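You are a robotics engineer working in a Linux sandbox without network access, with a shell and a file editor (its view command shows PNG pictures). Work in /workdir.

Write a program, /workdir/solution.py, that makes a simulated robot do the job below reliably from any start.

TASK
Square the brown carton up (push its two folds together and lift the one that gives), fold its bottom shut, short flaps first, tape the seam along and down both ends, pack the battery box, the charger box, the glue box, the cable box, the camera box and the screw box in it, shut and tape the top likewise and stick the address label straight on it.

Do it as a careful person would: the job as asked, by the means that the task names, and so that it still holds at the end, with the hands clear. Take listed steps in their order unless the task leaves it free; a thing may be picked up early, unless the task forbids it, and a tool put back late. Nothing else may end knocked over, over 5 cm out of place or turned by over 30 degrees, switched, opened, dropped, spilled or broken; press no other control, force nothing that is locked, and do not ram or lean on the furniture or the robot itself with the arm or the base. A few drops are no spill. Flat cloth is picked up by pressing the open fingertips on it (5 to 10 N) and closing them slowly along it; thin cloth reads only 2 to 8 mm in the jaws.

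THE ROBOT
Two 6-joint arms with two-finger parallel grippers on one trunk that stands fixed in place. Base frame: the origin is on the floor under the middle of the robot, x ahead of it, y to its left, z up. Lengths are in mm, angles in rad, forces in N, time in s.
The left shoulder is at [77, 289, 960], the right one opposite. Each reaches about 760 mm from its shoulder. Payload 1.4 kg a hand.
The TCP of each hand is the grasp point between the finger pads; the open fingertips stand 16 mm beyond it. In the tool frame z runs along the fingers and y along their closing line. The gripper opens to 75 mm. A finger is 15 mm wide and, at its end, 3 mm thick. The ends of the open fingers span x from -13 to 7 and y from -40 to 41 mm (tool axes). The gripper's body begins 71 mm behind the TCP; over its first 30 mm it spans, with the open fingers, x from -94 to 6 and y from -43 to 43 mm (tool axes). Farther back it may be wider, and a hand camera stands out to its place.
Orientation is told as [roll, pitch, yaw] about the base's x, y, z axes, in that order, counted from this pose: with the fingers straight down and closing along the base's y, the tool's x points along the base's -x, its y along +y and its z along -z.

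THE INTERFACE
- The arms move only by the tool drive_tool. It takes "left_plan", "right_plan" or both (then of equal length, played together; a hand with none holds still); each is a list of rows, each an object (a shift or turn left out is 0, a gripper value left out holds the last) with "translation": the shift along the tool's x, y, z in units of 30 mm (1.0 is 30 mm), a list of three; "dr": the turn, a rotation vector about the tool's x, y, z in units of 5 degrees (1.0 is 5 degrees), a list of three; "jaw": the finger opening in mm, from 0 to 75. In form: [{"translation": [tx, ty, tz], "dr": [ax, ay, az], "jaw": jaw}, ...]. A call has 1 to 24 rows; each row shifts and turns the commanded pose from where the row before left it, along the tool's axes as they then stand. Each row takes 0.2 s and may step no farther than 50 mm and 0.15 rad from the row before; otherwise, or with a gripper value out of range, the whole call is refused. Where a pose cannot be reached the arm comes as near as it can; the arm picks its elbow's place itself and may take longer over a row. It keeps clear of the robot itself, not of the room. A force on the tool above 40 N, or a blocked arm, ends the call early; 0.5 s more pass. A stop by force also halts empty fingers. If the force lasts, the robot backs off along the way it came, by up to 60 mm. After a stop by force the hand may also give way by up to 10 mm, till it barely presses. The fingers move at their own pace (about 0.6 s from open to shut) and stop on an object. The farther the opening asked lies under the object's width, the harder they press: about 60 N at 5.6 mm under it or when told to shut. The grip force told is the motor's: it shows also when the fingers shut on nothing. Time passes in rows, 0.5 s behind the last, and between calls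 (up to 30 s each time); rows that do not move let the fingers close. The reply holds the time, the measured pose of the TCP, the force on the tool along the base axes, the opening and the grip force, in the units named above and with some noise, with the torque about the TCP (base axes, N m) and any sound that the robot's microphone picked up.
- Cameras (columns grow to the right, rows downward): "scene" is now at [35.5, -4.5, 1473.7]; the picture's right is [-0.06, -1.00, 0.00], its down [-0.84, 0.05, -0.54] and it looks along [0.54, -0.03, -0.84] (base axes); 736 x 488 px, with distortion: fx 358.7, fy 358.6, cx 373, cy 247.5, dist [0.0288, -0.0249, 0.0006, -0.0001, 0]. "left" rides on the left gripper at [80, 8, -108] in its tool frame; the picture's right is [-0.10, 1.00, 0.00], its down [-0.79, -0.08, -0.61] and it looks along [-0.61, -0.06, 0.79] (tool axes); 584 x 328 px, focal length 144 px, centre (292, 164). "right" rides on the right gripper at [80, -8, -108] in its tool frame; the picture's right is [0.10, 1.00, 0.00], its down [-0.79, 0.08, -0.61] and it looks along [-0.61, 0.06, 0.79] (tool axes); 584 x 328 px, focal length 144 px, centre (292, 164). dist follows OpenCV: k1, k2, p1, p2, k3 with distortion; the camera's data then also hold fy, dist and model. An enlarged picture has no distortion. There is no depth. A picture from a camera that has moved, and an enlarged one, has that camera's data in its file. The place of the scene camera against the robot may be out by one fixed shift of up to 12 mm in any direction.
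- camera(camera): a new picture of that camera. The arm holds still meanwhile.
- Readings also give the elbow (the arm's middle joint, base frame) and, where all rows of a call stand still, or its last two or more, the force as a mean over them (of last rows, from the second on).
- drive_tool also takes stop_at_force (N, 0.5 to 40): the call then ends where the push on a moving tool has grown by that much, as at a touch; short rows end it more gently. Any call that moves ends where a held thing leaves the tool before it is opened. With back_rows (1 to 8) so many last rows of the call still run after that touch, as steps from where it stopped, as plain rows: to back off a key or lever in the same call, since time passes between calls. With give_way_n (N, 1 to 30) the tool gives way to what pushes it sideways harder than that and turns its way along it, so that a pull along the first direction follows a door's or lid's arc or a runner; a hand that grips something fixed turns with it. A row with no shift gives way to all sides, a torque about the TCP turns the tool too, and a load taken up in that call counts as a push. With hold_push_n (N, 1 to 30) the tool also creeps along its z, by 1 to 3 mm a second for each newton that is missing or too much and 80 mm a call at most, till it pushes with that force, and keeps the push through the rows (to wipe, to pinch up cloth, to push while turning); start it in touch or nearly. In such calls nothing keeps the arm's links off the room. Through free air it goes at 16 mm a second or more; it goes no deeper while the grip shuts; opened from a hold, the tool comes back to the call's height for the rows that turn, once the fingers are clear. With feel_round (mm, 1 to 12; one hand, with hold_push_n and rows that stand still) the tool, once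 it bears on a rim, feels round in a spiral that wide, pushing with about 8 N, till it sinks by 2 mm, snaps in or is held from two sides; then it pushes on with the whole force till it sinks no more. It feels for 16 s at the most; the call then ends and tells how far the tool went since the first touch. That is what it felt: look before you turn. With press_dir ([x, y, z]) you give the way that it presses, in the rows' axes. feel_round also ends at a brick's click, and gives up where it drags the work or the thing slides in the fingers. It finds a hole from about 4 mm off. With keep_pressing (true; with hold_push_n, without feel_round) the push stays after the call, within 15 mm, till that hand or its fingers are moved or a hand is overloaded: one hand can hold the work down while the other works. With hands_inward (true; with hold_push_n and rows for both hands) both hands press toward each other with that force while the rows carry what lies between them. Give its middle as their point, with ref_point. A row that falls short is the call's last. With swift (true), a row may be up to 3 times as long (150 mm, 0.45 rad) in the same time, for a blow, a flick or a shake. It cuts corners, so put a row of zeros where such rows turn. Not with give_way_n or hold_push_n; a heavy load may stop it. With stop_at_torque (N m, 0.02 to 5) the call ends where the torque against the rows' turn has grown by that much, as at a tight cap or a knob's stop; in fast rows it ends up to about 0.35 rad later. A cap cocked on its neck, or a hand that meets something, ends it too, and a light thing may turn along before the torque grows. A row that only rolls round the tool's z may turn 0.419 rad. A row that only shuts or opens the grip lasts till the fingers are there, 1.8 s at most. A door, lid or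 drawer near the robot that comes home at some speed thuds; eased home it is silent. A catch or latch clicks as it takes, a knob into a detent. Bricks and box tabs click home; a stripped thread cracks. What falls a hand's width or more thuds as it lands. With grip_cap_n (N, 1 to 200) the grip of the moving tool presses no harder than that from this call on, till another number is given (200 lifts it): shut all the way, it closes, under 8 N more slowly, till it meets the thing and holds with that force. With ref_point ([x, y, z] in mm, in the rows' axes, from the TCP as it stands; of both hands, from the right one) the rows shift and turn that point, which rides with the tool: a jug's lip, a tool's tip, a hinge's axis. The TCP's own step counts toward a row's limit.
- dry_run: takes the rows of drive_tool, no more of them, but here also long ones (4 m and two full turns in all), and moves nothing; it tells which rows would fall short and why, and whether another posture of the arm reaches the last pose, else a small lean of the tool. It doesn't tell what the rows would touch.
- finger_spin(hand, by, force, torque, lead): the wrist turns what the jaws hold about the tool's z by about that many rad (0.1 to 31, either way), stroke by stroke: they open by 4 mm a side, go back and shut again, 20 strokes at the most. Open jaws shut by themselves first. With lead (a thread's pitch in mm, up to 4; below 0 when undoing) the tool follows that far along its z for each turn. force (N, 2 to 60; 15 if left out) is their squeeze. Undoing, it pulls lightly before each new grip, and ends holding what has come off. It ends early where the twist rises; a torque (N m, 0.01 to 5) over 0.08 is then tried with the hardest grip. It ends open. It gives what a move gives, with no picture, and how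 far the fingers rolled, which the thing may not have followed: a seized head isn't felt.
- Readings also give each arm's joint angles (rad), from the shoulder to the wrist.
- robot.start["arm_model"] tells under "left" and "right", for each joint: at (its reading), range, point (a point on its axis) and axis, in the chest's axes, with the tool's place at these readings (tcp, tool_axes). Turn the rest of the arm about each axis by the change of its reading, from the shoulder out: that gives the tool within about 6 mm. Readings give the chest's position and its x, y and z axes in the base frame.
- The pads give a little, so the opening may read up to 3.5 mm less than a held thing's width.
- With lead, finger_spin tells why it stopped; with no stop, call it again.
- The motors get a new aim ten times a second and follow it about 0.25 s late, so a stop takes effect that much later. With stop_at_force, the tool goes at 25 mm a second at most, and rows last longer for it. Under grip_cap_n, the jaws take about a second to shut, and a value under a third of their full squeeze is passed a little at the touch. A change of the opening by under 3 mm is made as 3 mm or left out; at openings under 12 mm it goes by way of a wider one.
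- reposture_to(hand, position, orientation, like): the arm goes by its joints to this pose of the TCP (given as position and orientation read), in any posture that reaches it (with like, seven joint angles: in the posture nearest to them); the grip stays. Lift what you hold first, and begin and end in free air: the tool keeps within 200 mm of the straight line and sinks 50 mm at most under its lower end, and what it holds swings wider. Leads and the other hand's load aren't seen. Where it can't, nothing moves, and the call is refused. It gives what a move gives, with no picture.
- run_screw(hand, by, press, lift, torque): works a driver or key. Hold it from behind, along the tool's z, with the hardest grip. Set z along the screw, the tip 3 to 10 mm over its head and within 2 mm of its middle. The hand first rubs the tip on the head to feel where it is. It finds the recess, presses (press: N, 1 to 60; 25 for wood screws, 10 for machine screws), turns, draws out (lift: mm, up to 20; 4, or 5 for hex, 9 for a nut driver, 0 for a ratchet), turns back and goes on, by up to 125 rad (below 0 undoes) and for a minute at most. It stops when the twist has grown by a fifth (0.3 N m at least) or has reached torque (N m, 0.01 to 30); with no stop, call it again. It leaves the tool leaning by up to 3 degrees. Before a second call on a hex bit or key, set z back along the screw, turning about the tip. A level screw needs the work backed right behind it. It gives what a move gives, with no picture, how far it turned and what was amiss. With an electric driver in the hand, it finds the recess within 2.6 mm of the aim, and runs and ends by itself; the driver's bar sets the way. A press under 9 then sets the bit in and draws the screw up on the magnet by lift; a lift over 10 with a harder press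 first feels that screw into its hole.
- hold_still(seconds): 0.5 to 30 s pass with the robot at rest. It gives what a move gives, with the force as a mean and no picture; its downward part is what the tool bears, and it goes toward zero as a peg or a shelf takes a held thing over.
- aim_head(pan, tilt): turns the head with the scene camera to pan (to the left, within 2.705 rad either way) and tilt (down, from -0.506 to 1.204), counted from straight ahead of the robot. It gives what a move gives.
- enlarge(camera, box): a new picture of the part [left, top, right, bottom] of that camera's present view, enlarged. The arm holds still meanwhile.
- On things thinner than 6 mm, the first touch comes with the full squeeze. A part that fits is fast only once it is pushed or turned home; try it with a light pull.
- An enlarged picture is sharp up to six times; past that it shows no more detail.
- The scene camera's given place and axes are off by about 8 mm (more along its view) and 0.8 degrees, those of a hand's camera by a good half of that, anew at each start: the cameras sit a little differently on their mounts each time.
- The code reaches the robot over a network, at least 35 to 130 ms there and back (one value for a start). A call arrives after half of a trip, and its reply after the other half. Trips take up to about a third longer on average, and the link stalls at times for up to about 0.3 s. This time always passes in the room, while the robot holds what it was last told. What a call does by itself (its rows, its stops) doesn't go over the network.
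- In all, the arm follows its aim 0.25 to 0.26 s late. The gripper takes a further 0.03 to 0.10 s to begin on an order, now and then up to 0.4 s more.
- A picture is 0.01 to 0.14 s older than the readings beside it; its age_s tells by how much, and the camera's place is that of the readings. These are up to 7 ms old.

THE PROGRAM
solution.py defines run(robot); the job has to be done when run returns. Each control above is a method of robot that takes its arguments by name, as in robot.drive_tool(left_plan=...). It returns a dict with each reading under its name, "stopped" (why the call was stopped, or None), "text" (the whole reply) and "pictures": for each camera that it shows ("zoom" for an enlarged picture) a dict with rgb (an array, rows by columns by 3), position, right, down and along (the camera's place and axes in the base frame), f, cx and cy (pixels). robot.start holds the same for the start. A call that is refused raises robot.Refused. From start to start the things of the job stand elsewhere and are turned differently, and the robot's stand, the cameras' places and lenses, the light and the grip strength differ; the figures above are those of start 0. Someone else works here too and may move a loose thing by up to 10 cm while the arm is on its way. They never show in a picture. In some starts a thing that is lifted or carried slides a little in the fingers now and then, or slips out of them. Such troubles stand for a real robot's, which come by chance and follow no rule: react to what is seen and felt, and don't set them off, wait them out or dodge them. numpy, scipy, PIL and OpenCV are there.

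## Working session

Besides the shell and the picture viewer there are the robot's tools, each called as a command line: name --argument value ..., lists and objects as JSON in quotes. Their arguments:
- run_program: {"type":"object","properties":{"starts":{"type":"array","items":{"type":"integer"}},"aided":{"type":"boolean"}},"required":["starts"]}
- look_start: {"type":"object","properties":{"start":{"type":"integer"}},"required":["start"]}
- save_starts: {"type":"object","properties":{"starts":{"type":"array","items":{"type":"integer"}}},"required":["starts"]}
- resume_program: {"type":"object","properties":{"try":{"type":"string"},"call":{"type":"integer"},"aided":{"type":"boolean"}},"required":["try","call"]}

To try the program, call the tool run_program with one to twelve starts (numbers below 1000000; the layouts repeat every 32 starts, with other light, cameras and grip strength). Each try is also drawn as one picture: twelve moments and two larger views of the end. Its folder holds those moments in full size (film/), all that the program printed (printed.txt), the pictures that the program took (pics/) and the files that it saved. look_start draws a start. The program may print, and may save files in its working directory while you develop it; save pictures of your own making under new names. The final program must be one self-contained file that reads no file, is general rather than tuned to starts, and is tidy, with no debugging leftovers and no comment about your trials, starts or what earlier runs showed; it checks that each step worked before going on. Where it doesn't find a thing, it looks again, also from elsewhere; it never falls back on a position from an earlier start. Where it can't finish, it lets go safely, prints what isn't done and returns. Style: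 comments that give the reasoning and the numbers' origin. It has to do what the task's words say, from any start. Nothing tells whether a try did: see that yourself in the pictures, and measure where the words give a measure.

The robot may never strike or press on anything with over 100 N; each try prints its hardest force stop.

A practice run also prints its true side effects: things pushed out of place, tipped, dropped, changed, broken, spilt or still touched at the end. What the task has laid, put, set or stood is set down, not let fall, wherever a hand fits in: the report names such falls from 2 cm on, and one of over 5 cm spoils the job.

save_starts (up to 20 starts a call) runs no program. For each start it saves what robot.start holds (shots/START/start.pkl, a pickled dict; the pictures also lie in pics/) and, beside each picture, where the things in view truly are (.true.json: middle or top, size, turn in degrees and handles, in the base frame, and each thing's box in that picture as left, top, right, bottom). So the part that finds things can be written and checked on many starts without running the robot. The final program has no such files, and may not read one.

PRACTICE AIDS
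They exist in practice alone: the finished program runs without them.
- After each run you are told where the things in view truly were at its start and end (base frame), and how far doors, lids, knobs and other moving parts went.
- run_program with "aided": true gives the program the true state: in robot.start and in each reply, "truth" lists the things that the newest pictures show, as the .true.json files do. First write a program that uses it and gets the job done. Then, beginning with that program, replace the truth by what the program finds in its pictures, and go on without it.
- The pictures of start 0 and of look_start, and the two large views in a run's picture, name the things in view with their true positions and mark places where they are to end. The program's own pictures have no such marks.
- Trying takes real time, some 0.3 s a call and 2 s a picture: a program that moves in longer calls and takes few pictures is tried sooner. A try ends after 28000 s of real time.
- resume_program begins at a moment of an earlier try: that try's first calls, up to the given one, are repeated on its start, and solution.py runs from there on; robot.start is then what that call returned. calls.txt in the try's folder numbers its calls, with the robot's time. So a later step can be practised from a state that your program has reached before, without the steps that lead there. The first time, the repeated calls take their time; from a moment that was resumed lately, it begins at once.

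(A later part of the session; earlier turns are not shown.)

```bash
cd /workdir; ls; ls runs | tail -5; tail -5 runs/041_start25/calls.txt
```

```text
build.sh
chk.sh
pics
rchk.sh
res.sh
runs
shots
solution.py
src
start0
tmp
037_start25
038_start25
039_start25
040_start25
041_start25
177 287.1 s drive_tool
178 287.9 s drive_tool
179 288.8 s drive_tool
180 290.0 s drive_tool
181 292.0 s drive_tool
```

```bash
cd /workdir; cat src/core.py src/bot.py src/dev.py
```

```text
import math
import re

import cv2
import numpy as np
from scipy.optimize import least_squares
from scipy.spatial.transform import Rotation

TABLE = 740.0
X, Y, Z = np.eye(3)
DOWN = np.diag([-1.0, 1.0, -1.0])
HANDS = ("left", "right")
SIDE = {"left": 1.0, "right": -1.0}


def vec(*a):
    return np.array(a, float)


def unit(v):
    return np.asarray(v, float) / np.linalg.norm(v)


def turn(axis, degrees):
    return Rotation.from_rotvec(unit(axis) * math.radians(degrees)).as_matrix()


def rotvec(R):
    return Rotation.from_matrix(R).as_rotvec()


def from_rotvec(v):
    return Rotation.from_rotvec(v).as_matrix()


def tool_axes(z, x):
    """Tool orientation with the fingers along z and the camera side toward x."""
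    z = unit(z)
    x = unit(x - z * (x @ z))
    return np.column_stack([x, np.cross(z, x), z])


def wrap(degrees, period=360.0):
    return (degrees + period / 2) % period - period / 2


# Link lengths and joint ranges as robot.start["arm_model"] gives them.
UPPER, FORE, FORE_BEND = 264.0, math.hypot(245, 60), math.atan2(60, 245)
WRIST_LINK, TCP_FROM_WRIST = 74.0, vec(44.0, 0.0, 166.3)
LOW = np.array([-2.583, -1.536, 0.035, -1.536, 0.035, -2.059])
HIGH = np.array([3.019, 2.059, 3.054, 1.536, 3.107, 2.059])


def joints_for(hand, p, R):
    """The six joint angles that put the TCP at this pose, elbow up; None beyond the arm's length."""
    s = -SIDE[hand]
    w = p - R @ TCP_FROM_WRIST - vec(60, 300 * SIDE[hand], 960)
    yaw = math.atan2(w[1], w[0])
    M = from_rotvec(-yaw * Z) @ R
    z = M[:, 2]
    swing = math.asin(np.clip(z[1], -1, 1))
    best = None
    for flip in (0, 1):
        pitch = math.atan2(-z[2], z[0]) + flip * math.pi
        sw = swing if not flip else wrap(math.pi - swing, 2 * math.pi)
        rest = (from_rotvec(pitch * Y) @ from_rotvec(sw * Z)).T @ M
        roll = math.atan2(rest[2, 1], rest[1, 1])
        r = math.hypot(w[0], w[1]) - 20 - WRIST_LINK * math.cos(pitch)
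        h = w[2] + WRIST_LINK * math.sin(pitch)
        d = math.hypot(r, h)
        c = (d * d - UPPER ** 2 - FORE ** 2) / (2 * UPPER * FORE)
        if abs(c) > 1:
            continue
        bend = math.acos(c)
        shoulder = math.atan2(r, h) - math.atan2(FORE * math.sin(bend), UPPER + FORE * math.cos(bend))
        elbow = bend + FORE_BEND
        wrist = wrap(pitch - shoulder - elbow + math.pi / 2, 2 * math.pi)
        q = np.array([s * yaw, shoulder, elbow, wrist, math.pi / 2 - s * sw, s * roll])
        if best is None or slack(q) > slack(best):
            best = q
    return best


def slack(q):
    """Distance (rad) of the tightest joint from its end; a nearly straight elbow counts as an end."""
    if q is None:
        return -1.0
    return float(min((q - LOW).min(), (HIGH - q).min(), q[2] - FORE_BEND - 0.15))


def reach(hand, p, R):
    return slack(joints_for(hand, p, R))


def pose_for(hand, q):
    s = -SIDE[hand]
    A = from_rotvec(s * q[0] * Z)
    pitch = q[1] + q[2] - math.pi / 2 + q[3]
    fore = q[1] + q[2] - FORE_BEND
    w = vec(20 + UPPER * math.sin(q[1]) + FORE * math.sin(fore) + WRIST_LINK * math.cos(pitch), 0,
            UPPER * math.cos(q[1]) + FORE * math.cos(fore) - WRIST_LINK * math.sin(pitch))
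    R = A @ from_rotvec(pitch * Y) @ from_rotvec(s * (math.pi / 2 - q[4]) * Z) @ from_rotvec(s * q[5] * X) @ tool_axes(X, -Z)
    return vec(60, 300 * SIDE[hand], 960) + A @ w + R @ TCP_FROM_WRIST, R


def read_pose(reply, hand):
    return np.array(reply[hand + "_position"], float), Rotation.from_euler("xyz", reply[hand + "_orientation"]).as_matrix() @ DOWN


def read_joints(reply, hand):
    return np.delete(np.array(reply[hand + "_joint angles"], float), 2)


def jacobian(hand, q):
    """Rows: TCP shift (m) and turn (rad) per rad of each joint."""
    p, R = pose_for(hand, q)
    cols = []
    for dq in np.eye(6) * 1e-5:
        p1, R1 = pose_for(hand, q + dq)
        cols.append(np.r_[(p1 - p) / 1000, rotvec(R1 @ R.T)] / 1e-5)
    return np.array(cols).T


class Failed(Exception):
    """A step could not be done; the text says which."""


def blend(a, b, t):
    return a[0] + (b[0] - a[0]) * t, a[1] @ from_rotvec(rotvec(a[1].T @ b[1]) * t)


def apart(a, b):
    """Distance (mm) and angle (degrees) between two poses."""
    return float(np.linalg.norm(a[0] - b[0])), math.degrees(np.linalg.norm(rotvec(a[1].T @ b[1])))


# Each joint is a spring (N m per rad) with dry friction (the lag in rad at which it starts to move).
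STIFFNESS = vec(80, 80, 80, 10, 10, 10)
TRIM_LIMIT = vec(20, 30, 30, 60, 60, 60) / 1000


def stiction(q):
    """The shoulder's friction grows with the load, that is with how far out the wrist is."""
    out = UPPER * math.sin(q[1]) + FORE * math.sin(q[1] + q[2] - FORE_BEND)
    return vec(4.5, 3.5 + 0.029 * abs(out), 9, 10, 9, 8) / 1000


class Arm:
    """One arm's wanted pose, and the command that makes the soft joints arrive there."""

    def __init__(self, hand, reply):
        self.hand = hand
        self.push = np.zeros(3)
        self.load = (0.0, np.zeros(3))
        self.point = np.zeros(3)
        self.zero, self.base = np.zeros(6), np.zeros(3)
        self.restart(reply)

    def place(self, q):
        """Where the tool truly is at these joint readings."""
        p, R = pose_for(self.hand, q + self.zero)
        return p + self.base, R

    def joints(self, p, R):
        """The joint readings at which the tool truly has this pose."""
        q = joints_for(self.hand, p - self.base, R)
        return None if q is None else q - self.zero

    def restart(self, reply):
        self.sent = read_pose(reply, self.hand)
        self.q = read_joints(reply, self.hand)
        self.goal = self.place(self.q)
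        self.drag, self.trim, self.push = np.zeros(6), np.zeros((2, 6)), np.zeros(3)

    def lever(self, q, point):
        """Joint torques per newton along x, y and z at this point of the tool frame."""
        J = jacobian(self.hand, q)
        return J[:3].T + np.cross(J[3:].T, pose_for(self.hand, q)[1] @ point / 1000)

    def lead(self):
        """How far each joint's command runs ahead for friction; trim corrects it for either way."""
        return self.drag * stiction(self.q) + (self.trim[0] * (1 - self.drag) + self.trim[1] * (1 + self.drag)) / 2

    def command(self, pose, push):
        q = self.joints(*pose)
        if q is None:
            raise Failed(f"the {self.hand} hand cannot reach {np.round(pose[0])}")
        self.drag = np.clip(self.drag + (q - self.q) / 0.003, -1, 1)
        self.goal, self.q, self.push = pose, q, push
        lead = self.lead()
        if self.load[0] or push.any():
            lead = lead + (self.lever(q, self.point) @ push + self.lever(q, self.load[1])[:, 2] * self.load[0]) / STIFFNESS
        return pose_for(self.hand, np.clip(q + lead, LOW + 0.004, HIGH - 0.004))


class Arms:
    """Both arms, driven through absolute poses (position, orientation matrix) in the base frame."""

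    def __init__(self, robot):
        self.robot = robot
        self.reply = robot.start
        self.arm = {h: Arm(h, robot.start) for h in HANDS}

    def pose(self, hand):
        return self.arm[hand].place(read_joints(self.reply, hand))

    def reach(self, hand, p, R):
        return slack(self.arm[hand].joints(p, R))

    def goal(self, hand):
        return self.arm[hand].goal

    def width(self, hand):
        return float(self.reply[hand + "_width"])

    def lag(self, hand):
        return self.goal(hand)[0] - self.pose(hand)[0]

    def force(self, hand):
        """Force (N) that the hand puts on the world, from how far its springs are wound up."""
        arm, q = self.arm[hand], read_joints(self.reply, hand)
        torque = (joints_for(hand, *arm.sent) - q - arm.lead()) * STIFFNESS
        torque -= arm.lever(q, arm.load[1])[:, 2] * arm.load[0]
        J = arm.lever(q, arm.point)
        w = 1 / (stiction(q) * STIFFNESS + 0.1)
        return np.linalg.lstsq(J * w[:, None], torque * w, rcond=None)[0]

    def play(self, paths, jaw=None, push=None, **options):
        """One pose a row for each hand; the push (N) ramps to the given one. False if cut short."""
        count = len(next(iter(paths.values())))
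        sent, source = {h: [] for h in paths}, []
        ramps = {h: (self.arm[h].push, np.array((push or {}).get(h, self.arm[h].push), float)) for h in paths}
        for i in range(count):
            a = {h: sent[h][-1] if sent[h] else self.arm[h].sent for h in paths}
            b = {h: self.arm[h].command(paths[h][i], f0 + (f1 - f0) * (i + 1) / count) for h, (f0, f1) in ramps.items()}
            n = max(1, *(math.ceil(max(d / 48, t / 8.4)) for d, t in (apart(a[h], b[h]) for h in paths)))
            source += [i] * n
            for h in paths:
                sent[h] += [blend(a[h], b[h], (k + 1) / n) for k in range(n)]
        for first in range(0, len(source), 24):
            plans, before = {}, {h: self.arm[h].sent for h in paths}
            for hand in paths:
                p, R = before[hand]
                rows = []
                for p1, R1 in sent[hand][first:first + 24]:
                    rows.append({"translation": (R.T @ (p1 - p) / 30).tolist(),
                                 "dr": (np.degrees(rotvec(R.T @ R1)) / 5).tolist()})
                    p, R = p1, R1
                if jaw and hand in jaw:
                    rows[0]["jaw"] = float(jaw[hand])
                plans[hand + "_plan"] = rows
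                self.arm[hand].sent = (p, R)
            self.reply = self.robot.drive_tool(**plans, **options)
            short = {h: str(v) for h in paths for k, v in self.reply.items() if k.startswith(h) and "out of reach" in k}
            if self.reply["stopped"]:
                print("   cut short:", self.reply["stopped"])
                for hand in paths:
                    self.arm[hand].restart(self.reply)
                return False
            if short:
                print("   cut short:", short)
                row = first + min(int(re.search(r"row (\d+)", text)[1]) for text in short.values()) - 1
                for hand in paths:
                    arm, last = self.arm[hand], sent[hand][row]
                    earlier = sent[hand][row - 1] if row > first else before[hand]
                    missed = re.search(r"short by ([\d.]+) mm", short.get(hand, ""))
                    back = min(1.0, float(missed[1]) / max(apart(earlier, last)[0], 1e-3)) if missed else 0.0
                    arm.restart(self.reply)
                    arm.sent = blend(last, earlier, back)
                return False
        return True

    def follow(self, ways, step=30.0, swing=7.0, rows=1, **options):
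        """Go straight from pose to pose, at most step mm and swing degrees a row; hands keep in step."""
        paths = {h: [] for h in ways}
        last = {h: self.goal(h) for h in ways}
        for i in range(len(next(iter(ways.values())))):
            n = max(rows, *(math.ceil(max(d / step, t / swing) - 1e-6) for d, t in (apart(last[h], w[i]) for h, w in ways.items())))
            for h, w in ways.items():
                paths[h] += [blend(last[h], w[i], (k + 1) / n) for k in range(n)]
                last[h] = w[i]
        return self.play(paths, **options)

    def line(self, hand, p, R=None, jaw=None, push=None, **options):
        R = self.goal(hand)[1] if R is None else R
        return self.follow({hand: [(np.array(p, float), R)]}, jaw=None if jaw is None else {hand: jaw},
                           push=None if push is None else {hand: push}, **options)

    def shift(self, hand, by, **options):
        return self.line(hand, self.goal(hand)[0] + by, **options)

    def swing_to(self, goals, **options):
        """Free move with the joints turning evenly, so that no joint meets its end on the way."""
        ends = {h: self.arm[h].joints(*goal) for h, goal in goals.items()}
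        for hand, q in ends.items():
            if slack(q) < 0:
                raise Failed(f"the {hand} hand cannot reach {np.round(goals[hand][0])}")
            self.arm[hand].trim[:] = 0
        n = 1
        while True:
            paths = {h: [self.arm[h].place(self.arm[h].q + (q - self.arm[h].q) * k / n) for k in range(n + 1)] for h, q in ends.items()}
            if all(d < 38 and t < 7.2 for path in paths.values() for d, t in map(apart, path, path[1:])):
                return self.play({h: path[1:] for h, path in paths.items()}, **options)
            n += 1

    def settle(self, *hands, within=1.5, tries=4):
        """In free air: lead each joint on by what it still lacks."""
        for _ in range(tries):
            off = [h for h in hands if np.any(np.array(apart(self.pose(h), self.goal(h))) > (within, max(0.6, within / 2)))]
            if not off:
                return
            for hand in off:
                arm = self.arm[hand]
                lack = arm.q - read_joints(self.reply, hand)
                lack[np.abs(lack) < (0.0015, 0.0015, 0.0015, 0.003, 0.003, 0.005)] = 0
                onward = lack * arm.drag > 0.9 * np.abs(lack)
                arm.trim += np.where(onward, lack, 0) * np.array([lack < 0, lack > 0])
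                arm.trim = np.clip(arm.trim, -TRIM_LIMIT, TRIM_LIMIT)
                arm.drag = np.where(lack != 0, np.sign(lack), arm.drag)
            self.play({h: [self.goal(h)] for h in off})

    def spot(self, hand, pose=None):
        """Where the working point (fingertip, roller) is, now or at the given pose."""
        p, R = pose or self.pose(hand)
        return p + R @ self.arm[hand].point

    def press(self, hand, push, tries=4, most=25.0):
        """Bear on something with this force: the goal follows the working point till the two agree.
        Gives how far the goal has moved along the push."""
        along, moved = unit(push), 0.0
        self.line(hand, self.goal(hand)[0], push=push, rows=3)
        for _ in range(tries):
            gap = float((self.spot(hand) - self.spot(hand, self.goal(hand))) @ along)
            gap = min(gap, most - moved)
            if abs(gap) < 1.5:
                break
            moved += gap
            self.shift(hand, gap * along, step=8)
        return moved

    def grip(self, hand, jaw, **options):
        self.play({hand: [self.goal(hand)]}, jaw={hand: jaw}, **options)
        return self.width(hand)
import pickle
np.set_printoptions(precision=2, suppress=True, linewidth=200)
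def rows_between(p, R, p1, R1, n, jaw=None):
    out = []; rv = rotvec(R.T @ R1) / n
    for i in range(n):
        row = dict(translation=[float(v) for v in R.T @ (p1 - p) / n / 30], dr=[float(v) for v in np.degrees(rv) / 5])
        if jaw is not None: row['jaw'] = jaw
        out.append(row)
        R = R @ from_rotvec(rv)
    return out
def show(r, h, tag=''):
    p, R = read_pose(r, h)
    print(tag, h, 't', r['t'], 'p', p, 'rpy', np.degrees(r[h + '_orientation']), 'F', r[h + '_contact_force'], 'w', r[h + '_width'], r[h+'_grip_force'], r['stopped'], [k for k in r if 'reach' in k])
def project(c, P):
    d = np.asarray(P, float) - c['position']
    return np.stack([c['cx'] + c['f'] * (d @ c['right']) / (d @ c['along']), c['cy'] + c['f'] * (d @ c['down']) / (d @ c['along'])], -1)
def zoom_at(robot, cam, c, P, mm, name=None):
    H, W = c['rgb'].shape[:2]
    u, v = project(c, P)
    w = mm * c['f'] / ((np.asarray(P) - c['position']) @ c['along'])
    w = min(max(w, W / 12), W / 2); hh = w * H / W
    u = np.clip(u, w, W - w); v = np.clip(v, hh, H - hh)
    z = robot.enlarge(camera=cam, box=[int(u - w), int(v - hh), int(u + w), int(v + hh)])
    return z['pictures']['zoom'], z
def truth(r, *names):
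    return {t['name'].replace('brown carton ', ''): t for t in r.get('truth', []) if any(n in t['name'] for n in names)}
def show_truth(r, *names):
    for k, t in truth(r, *names).items():
        print('   T', k, {a: b for a, b in t.items() if a in ('centre', 'top', 'yaw', 'tilt', 'now', 'handles', 'pivot', 'axis', 'foot_top_z')})
def st(A, tag='', names=('wall',), hands=HANDS):
    r = A.reply
    s = f"{tag} t={r['t']:.0f} "
    for h in hands:
        p, R = A.pose(h)
        s += f"{h[0]}:p{np.round(p).astype(int)} lag{np.round(A.lag(h)).astype(int)} F{np.round(A.force(h),0).astype(int)} w{A.width(h):.1f} "
    for k, t in truth(r, *names).items():
        s += f"|{k.replace('bottom','B').replace('top','T').replace(' flap','')} " + (f"{t['now']:.0f}" if 'now' in t else f"{t.get('centre', t.get('top'))} {t['yaw']} {t.get('tilt','')}")
    print(s)
def snap(A, P=None, mm=300):
    if not hasattr(A, 'c') or P is None:
        r = A.robot.camera(camera='scene'); A.c = r['pictures']['scene']; A.reply = dict(A.reply, truth=r.get('truth', []))
    if P is not None:
        z, r = zoom_at(A.robot, 'scene', A.c, P, mm); A.reply = dict(A.reply, truth=r.get('truth', []))
        return z
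def tcp(tip, R): return tip - R @ vec(-3, 0, 16)
LOG = []
_play = Arms.play
def _logged(self, paths, **k):
    ok = _play(self, paths, **k)
    LOG.append(({h:self.arm[h].sent for h in HANDS}, {a: b for a, b in self.reply.items() if a not in ('pictures', 'text')}, ok))
    STATES.append((self.reply['t'], {h: copy.deepcopy(vars(self.arm[h])) for h in HANDS}, np.r_[read_joints(self.reply,'left'),read_joints(self.reply,'right')]))
    return ok
Arms.play = _logged
import copy, base64
STATES = []
def savelog():
    pickle.dump(LOG, open('log.pkl', 'wb')); pickle.dump(STATES, open('states.pkl', 'wb'))
def restore(A):
    if 'OLD' in globals() and A.reply['t'] > 0:
        old = pickle.loads(base64.b64decode(OLD)); q = np.r_[read_joints(A.reply,'left'),read_joints(A.reply,'right')]
        i = int(np.argmin([abs(s[0] - A.reply['t']) * (.01 if s[0] < A.reply['t'] + .4 else 1) + (np.abs(s[2] - q).max() * 10 if len(s) > 2 else 0) for s in old]))
        STATES.extend(old[:i + 1]); print('restored', old[i][0], A.reply['t'])
        for h in HANDS: vars(A.arm[h]).update(copy.deepcopy(STATES[-1][1][h]))
def logged(f):
    def run(robot):
        try: f(robot)
        finally: savelog()
    return run

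def frame(A):
    t=truth(A.reply,'inside')['inside'];K=turn(Z,t['yaw']+90)
    o=np.array(t['top'])+K@vec(45,0,0);o[2]=0
    return o,K
def tipz(A,h): p,R=A.pose(h); return (p+R@vec(-3,0,16))[2]

CAL={25:{'left':((0,-5,0,74,-18,0),(17.2,3.2,-5.6)),'right':((-10,3,6,21,-12,-1),(5,4.1,-.4))}}
def arms(robot,start=25):
    A=Arms(robot)
    for h,(d,p) in CAL[start].items():
        A.arm[h].zero=vec(*d)/1000;A.arm[h].base=vec(*p);A.arm[h].restart(A.reply)
    restore(A)
    return A
def tip(A,h): p,R=A.pose(h); return p+R@vec(-3,0,16)
OBST={}
def hand_balls(h,p,R,w):
    B=[]
    for s in (1,-1):
        B+=[(-8,s*(w/2+1),12,4),(2,s*(w/2+1),12,4),(-20,s*(w/2+3),-15,6),(0,s*(w/2+3),-15,6),(-55,s*(w/2+8),-55,8),(-3,s*(w/2+8),-55,8),(-35,s*(w/2+25),-55,8)]
    for z,r in ((-81,38),(-100,38),(-135,28),(-166,25)):
        B+=[(-44+r*math.cos(a),r*.85*math.sin(a),z,12) for a in np.arange(0,6.2,.785)]
    B+=[(30,0,-112,10),(55,0,-112,10),(85,0,-112,24)]
    B=np.array(B,float);P=p+B[:,:3]@R.T;r=B[:,3];q=joints_for(h,p,R)
    if q is not None:
        Ar=from_rotvec(-SIDE[h]*q[0]*Z);b=vec(60,300*SIDE[h],960);fore=q[1]+q[2]-FORE_BEND
        e=b+Ar@vec(20+UPPER*math.sin(q[1]),0,UPPER*math.cos(q[1]));w4=e+Ar@vec(FORE*math.sin(fore),0,FORE*math.cos(fore));w5=p-R@TCP_FROM_WRIST
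        P=np.vstack([P,w5,w4,e+(w4-e)*.75,e+(w4-e)*.5,e+(w4-e)*.25,e]);r=np.r_[r,42,40,40,42,45,50]
    return P,r
def clearance(h,p,R,w,box):
    c,K,half=box;P,r=hand_balls(h,p,R,w);d=np.abs((P-c)@K)-half
    dist=np.linalg.norm(np.maximum(d,0),axis=1)+np.minimum(d.max(1),0)-r;i=dist.argmin();return dist[i],i
if 'MOCK' in globals():
    _play2=Arms.play
    def _checked(self,paths,**k):
        import traceback
        where=[f"{f.name}:{f.lineno}" for f in traceback.extract_stack() if 'solution' in f.filename][1:-1]
        w={h:max(self.width(h),(k.get('jaw') or {}).get(h,0)) for h in HANDS}
        for h,path in paths.items():
            for name,box in list(OBST.items())+[('table',(vec(600,0,690),np.eye(3),vec(400,900,44)))]:
                d,i,j=min((*clearance(h,*g,w[h],box),j) for j,g in enumerate(path))
                if d<0: print(f'!! {h} hits {name} by {-d:.0f} ball {i} row {j}/{len(path)}',path[j][0].round(),*where[-3:])
        worst=(1e9,)
        for j in range(len(next(iter(paths.values())))):
            (P,r),(Q,s)=(hand_balls(h,*(paths[h][j] if h in paths else self.goal(h)),w[h]) for h in HANDS)
            D=np.linalg.norm(P[:,None]-Q[None],axis=2)-r[:,None]-s[None];worst=min(worst,(D.min(),j,np.unravel_index(D.argmin(),D.shape)))
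        if worst[0]<25: print(f'!! arms {worst[0]:.0f} apart row {worst[1]} balls',*worst[2],*where[-3:])
        return _play2(self,paths,**k)
    Arms.play=_checked
```

```bash
cd /workdir; cat tmp/h2.py tmp/gunh.py tmp/f9.py; cat rchk.sh res.sh build.sh chk.sh
```

```text
def sd(a): return math.sin(math.radians(a))
def cd(a): return math.cos(math.radians(a))
TIPS={1:vec(7,0,16),-1:vec(-13,0,16)}
def side_pose(h,c,yaw,phi,tau,out=122,sg=1):
    s=SIDE[h];K=turn(Z,yaw);L=K@Y;d=K@turn(Y,-phi)@-Z
    R=tool_axes(-s*L*sd(tau)+d*cd(tau),sg*(-s*L*cd(tau)-d*sd(tau)))
    return c+s*L*out-R@TIPS[sg],R
def both(f): return {h:f(h) for h in HANDS}
def rep(A,tag,*names):
    T=truth(A.reply,'carton');s=f"{tag} t={A.reply['t']:.0f} "
    for h in HANDS: s+=f"{h[0]}F{A.force(h).round().astype(int)} "
    for k,t in T.items():
        if any(n in k for n in names): s+=f"|{k.replace('bottom','B').replace('top','T').replace(' flap','')[:8]} "+(f"{t['now']:.0f}" if 'now' in t else f"{t['top']} {t['yaw']}")
    print(s,*[A.reply[k] for k in A.reply if 'sound' in k or 'heard' in k])
def seize(A,c0,yaw0,phi0=68,tau=52):
    for h in HANDS: A.arm[h].point=TIPS[1]
    A.swing_to(both(lambda h:side_pose(h,c0+60*Z,yaw0,phi0,tau,150)),jaw=both(lambda h:75))
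    A.follow(both(lambda h:[side_pose(h,c0,yaw0,phi0,tau,140)]));A.settle(*HANDS,within=3)
    A.follow(both(lambda h:[side_pose(h,c0,yaw0,phi0,tau,122)]),step=5)
def tip_over(A,c0,yaw0,c1,yaw1,phi0=68,F=12,tau=52):
    push=lambda yaw,F,up=0:both(lambda h:-SIDE[h]*F*(turn(Z,yaw)@Y)+up*Z)
    A.follow(both(lambda h:[side_pose(h,c0,yaw0,phi0,tau,121)]),rows=4,push=push(yaw0,F));rep(A,'squeeze','left wall','inside')
    OBST.clear();way=[(c0+25*Z,yaw0,phi0)]
    for k in range(1,10):
        t=k/9;c=c0+(c1-c0)*t;a=90*t
        half=(87,137) if c0[2]<c1[2] else (137,87)
        c[2]=TABLE+25+half[0]*cd(a)+half[1]*sd(a);way.append((c,yaw0+(yaw1-yaw0)*t,phi0-a))
    for part in (way[:1],way[1:4],way[4:7],way[7:]):
        A.follow(both(lambda h:[side_pose(h,c,y,p,tau,121) for c,y,p in part]),step=12,swing=4,push=push(part[-1][1],F,.6));rep(A,'turn','left wall','inside')
        print('   ',[A.spot(h).round() for h in HANDS],[t['centre'] for t in truth(A.reply,'left wall','right wall').values()])
    A.follow(both(lambda h:[side_pose(h,c1,yaw1,phi0-90,tau,121)]),step=4,push=push(yaw1,F));rep(A,'down','left wall','inside')
    A.follow(both(lambda h:[A.goal(h)]),rows=5,push=push(yaw1,0))
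    A.follow(both(lambda h:[side_pose(h,c1,yaw1,phi0-90,tau,150)]),step=8);rep(A,'free','left wall','inside','flap')
TIP=vec(-3,0,16)
def poke(h,c,yaw,phi,tau,out=124):
    s=SIDE[h];K=turn(Z,yaw);R=K@turn(Y,-phi)@turn(X,-s*tau)@DOWN
    return c+s*(K@Y)*out-R@TIP,R
def upright(A):
    T=truth(A.reply,'left wall','right wall');l,r=(np.array(T[k]['centre']) for k in ('left wall','right wall'))
    d=l-r;return (l+r)/2,math.degrees(math.atan2(-d[0],d[1]))
def short_pose(h,c,yaw,th,r=58,off=3,tau=28,phi=5):
    s=SIDE[h];K=turn(Z,yaw);P=c+K@vec(0,s*(121-r*sd(th)+off*cd(th)),50+r*cd(th)+off*sd(th))
    R=side_pose(h,c,yaw,phi,tau,sg=-1)[1];return P-R@TIP,R
def long_pose(h,c,yaw,th,r=66,off=3,tau=45,phi=10,dy=6,sg=-1):
    s=SIDE[h];K=turn(Z,yaw);P=c+K@vec(-s*(87-r*sd(th)+off*cd(th)),s*dy,53+r*cd(th)+off*sd(th))
    R=side_pose(h,c,yaw,phi,tau,sg=sg)[1];return P-R@TIP,R
def fold(A,pose,normal,angles,F0,most=11,pr=None):
    F=both(lambda h:F0);last=angles[0]
    for t in angles:
        for again in range(3):
            A.follow(both(lambda h:[pose(h,(t+last)/2),pose(h,t)]),step=10,push=both(lambda h:F[h]*normal(h,t)));last=t
            lag=both(lambda h:float((A.spot(h,A.goal(h))-A.spot(h))@normal(h,t)))
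            for h in HANDS: F[h]=float(np.clip(F[h]+.2*lag[h],1,most))
            if pr: pr(t)
            if max(lag.values())<8: break
    return F
def hold_pose(c,yaw,along,up=0,tau=55,sg=-1,top=55):
    K=turn(Z,yaw);R=side_pose('left',c,yaw,0,tau,sg=sg)[1];return c+K@vec(0,along,top+up)-R@TIPS[-sg],R
ROLLER=vec(141.5,-50.5,0)
FLIP=tool_axes(-Z,X)
GUN=[vec(499,-573,769),turn(Z,5)]
def gun_now(A):
    g=truth(A.reply,'gun').get('red tape gun')
    if g: GUN[:]=np.array(g['centre']),turn(Z,g['yaw'])
    return GUN
def grab_gun(A,G,at,h='right'):
    c,K=gun_now(A);pg=c+K@vec(at,-18,0);R=K@G
    A.swing_to({h:(pg+80*Z,R)},jaw={h:55})
    A.line(h,pg+50*Z);A.settle(h);A.line(h,pg,step=10);A.settle(h);A.grip(h,0)
    a=A.arm[h];a.point=G.T@(ROLLER-vec(at,-18,0));a.load=(4.4,G.T@(vec(20,0,0)-vec(at,-18,0)))
    return pg,R
def drop_gun(A,h='right'):
    a=A.arm[h];a.load=(0,a.load[1]);a.point=np.zeros(3);A.play({h:[A.goal(h)]*2});A.grip(h,55);A.shift(h,80*Z)
def take_gun(A,at=-55,yaw=40):
    c,K=gun_now(A)
    if math.degrees(math.atan2(K[1,0],K[0,0]))<yaw-8:
        pg,R=grab_gun(A,DOWN,-70);K1=turn(Z,yaw);p1=vec(370,-570,769);c=p1-K1@vec(-70,-18,0)
        A.follow({'right':[(pg+15*Z,R),(p1+15*Z,K1@DOWN),(p1,K1@DOWN)]},step=10,swing=4);drop_gun(A);GUN[:]=c,K1
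    pg,R=grab_gun(A,FLIP,at);A.line('right',pg+100*Z,step=15)
def gun_pose(A,roller,az,g,h='right'):
    a=turn(Z,az)@X;T=np.cross(Z,a);gx=-Z*math.cos(math.radians(g))+T*math.sin(math.radians(g))
    R=tool_axes(a,gx);return roller-R@A.arm[h].point,R
def roller(A,h='right'): p,R=A.pose(h);return p+R@A.arm[h].point
def gst(A,tag,h='right'):
    p,R=A.pose(h);g=truth(A.reply,'gun').get('red tape gun');extra=[k for k in A.reply if 'sound' in k or 'heard' in k]
    print(tag,'roller',roller(A,h).round(),'F',A.force(h).round(1),'gun',None if g is None else (R.T@(np.array(g['centre'])-p)).round(),*[A.reply[k] for k in extra],*[t for t in A.reply['truth'] if 'tape' in t['name'] and 'gun' not in t['name']])
def hand_zoom(A,h,P,mm):
    c=A.robot.camera(camera=h)['pictures'][h];z,r=zoom_at(A.robot,h,c,P,mm);return z
@logged
def run(robot):
    A=arms(robot);snap(A)
    c,yaw=upright(A);K=turn(Z,yaw)
    up=lambda g,d:(g[0]+d,g[1])
    def pr(tag): rep(A,tag,'front bottom','back bottom','inside');print('    ',*[A.lag(h).round() for h in HANDS])
    P=lambda h,t,off=3:long_pose(h,c,yaw,t,r=70 if t<50 else 70-(t-50)*.4,dy=0,off=off,phi=10 if h=='left' else 0)
    A.follow(both(lambda h:[P(h,0,18)]));A.follow(both(lambda h:[P(h,0)]),step=6,push=both(lambda h:2*SIDE[h]*K@X))
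    fold(A,P,lambda h,t:K@vec(SIDE[h]*cd(t),0,-sd(t)),[12,25,40,55,72,90],5,pr=pr)
    A.follow(both(lambda h:[P(h,90)]),rows=2,push=both(lambda h:-9*Z));A.reply=robot.hold_still(seconds=6)
    snap(A);pr('held');c,yaw=upright(A)
    A.follow({'left':[P('left',70),P('left',45),up(P('left',45),vec(0,20,25))]},push={'left':0*Z},step=10)
    A.arm['left'].point=TIPS[1]
    A.line('left',*hold_pose(c,yaw,75,75),jaw=75);A.settle('left',within=3,tries=1);pr('over')
    A.line('left',*hold_pose(c,yaw,75,0),push=-12*Z,step=8);pr('down')
    A.follow({'right':[up(P('right',90),vec(0,-20,30))]},push={'right':0*Z},step=8)
    A.line('left',*hold_pose(c,yaw,75,0),push=-17*Z,rows=2);pr('alone')
    A.shift('right',vec(0,-200,30));snap(A);snap(A,c+50*Z,250);pr('away')
    take_gun(A);pr('gun')
#!/bin/bash
# rchk.sh TRYDIR CALL files... : build for resume + kinematic mock from that call
cd /workdir; d=$1; c=$2; shift 2; ./res.sh $d "$@"
t=$(awk -v c=$c '$1+0==c{print $2}' runs/$d/calls.txt)
python3 tmp/mockr.py $d ${t:-1e9} 2>&1 | grep -E '!!|Error|Failed|line [0-9]+, in ' | head -8
#!/bin/bash
# res.sh TRYDIR file... : build dev program for resume_program, with the arms' state of that try embedded
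cd /workdir; t=$1; shift
python3 -c "
import base64;print('OLD=%r'%base64.b64encode(open('runs/$t/states.pkl','rb').read()))" > tmp/old.py
./build.sh src/core.py src/bot.py src/dev.py tmp/old.py "$@"
#!/bin/bash
cd /workdir; cat "$@" > solution.py; python3 -c "import ast;ast.parse(open('solution.py').read())"
#!/bin/bash
# chk.sh start file : build dev program and mock it
cd /workdir; n=$1; shift; ./build.sh src/core.py src/bot.py src/dev.py "$@"; python3 tmp/mock.py $n 2>&1| grep -E '!!|Error|Failed|line [0-9]+, in run' | head -8
```

```bash
cd /workdir; ls runs/041_start25 runs/041_start25/film runs/041_start25/pics | head -60; cat runs/041_start25/printed.txt | tail -30; ls pics tmp/*.png | head -50
```

```text
runs/041_start25:
calls.txt
film
film.png
log.pkl
pics
printed.txt
solution.py
states.pkl

runs/041_start25/film:
00_201s.png
01_221s.png
02_221s.png
03_226s.png
04_243s.png
05_243s.png
06_243s.png
07_255s.png
08_272s.png
09_286s.png
10_286s.png
11_292s.png

runs/041_start25/pics:
172_scene.json
172_scene.png
185_scene.json
185_scene.png
193_scene.json
193_scene.png
194_zoom.json
194_zoom.png
restored 225.7 225.7
12 t=229 lF[ 4  0 -1] rF[-5  0  0] |inside [403.0, -88.0, 921.0] -93.0|front B 11|back B 13
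     [-2. -1.  0.] [ 4. -1.  0.]
25 t=230 lF[ 6 -1 -3] rF[-5 -1 -1] |inside [404.0, -89.0, 921.0] -93.0|front B 16|back B 16
     [ 7. -0. -1.] [-7. -0. -3.]
25 t=231 lF[ 6 -1 -3] rF[-7 -1 -1] |inside [404.0, -89.0, 921.0] -93.0|front B 18|back B 17
     [ 4. -1. -0.] [-5.  0. -2.]
40 t=232 lF[ 5  0 -4] rF[-6 -2 -1] |inside [404.0, -89.0, 921.0] -93.0|front B 39|back B 43
     [-1.  0.  1.] [ 4. -1.  3.]
55 t=233 lF[ 3  0 -5] rF[-4 -1 -3] |inside [404.0, -89.0, 921.0] -93.0|front B 59|back B 56
     [-1. -1.  5.] [2. 0. 0.]
72 t=234 lF[ 2 -1 -5] rF[-2 -1 -4] |inside [403.0, -89.0, 921.0] -93.0|front B 74|back B 70
     [ 2. -2.  1.] [ 1. -1. -3.]
90 t=235 lF[ 0  0 -6] rF[ 0  0 -5] |inside [403.0, -89.0, 921.0] -93.0|front B 90|back B 90
     [-1.  1. -2.] [-0.  0.  1.]
held t=243 lF[ 0  1 -9] rF[ 0 -1 -8] |inside [403.0, -89.0, 921.0] -93.0|front B 90|back B 90
     [ 0.  2. -0.] [-0.  1.  2.]
over t=248 lF[0 1 1] rF[ 0 -1 -8] |inside [403.0, -89.0, 921.0] -93.0|back B 90|front B 53
     [-0.  2.  2.] [-0.  0.  2.]
down t=250 lF[  1   0 -12] rF[ 0 -1 -8] |inside [404.0, -89.0, 921.0] -93.0|back B 90|front B 86
     [14.  0.  6.] [-0.  0.  2.]
alone t=253 lF[  1   1 -16] rF[ 1  1 -2] |inside [403.0, -89.0, 921.0] -93.0|back B 90|front B 88
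     [14. -0.  8.] [-1. -0. -6.]
away t=255 lF[  1   1 -16] rF[ 0 -1  2] |inside [403.0, -89.0, 921.0] -93.0|front B 88|back B 90
     [14. -0.  8.] [-32.   9.   6.]
gun t=292 lF[  1   1 -16] rF[-1 -1  1] |inside [403.0, -89.0, 921.0] -93.0|front B 88|back B 90
     [13.  0.  8.] [-4. -3. -1.]
tmp/m0.png
tmp/t.png

pics:
```

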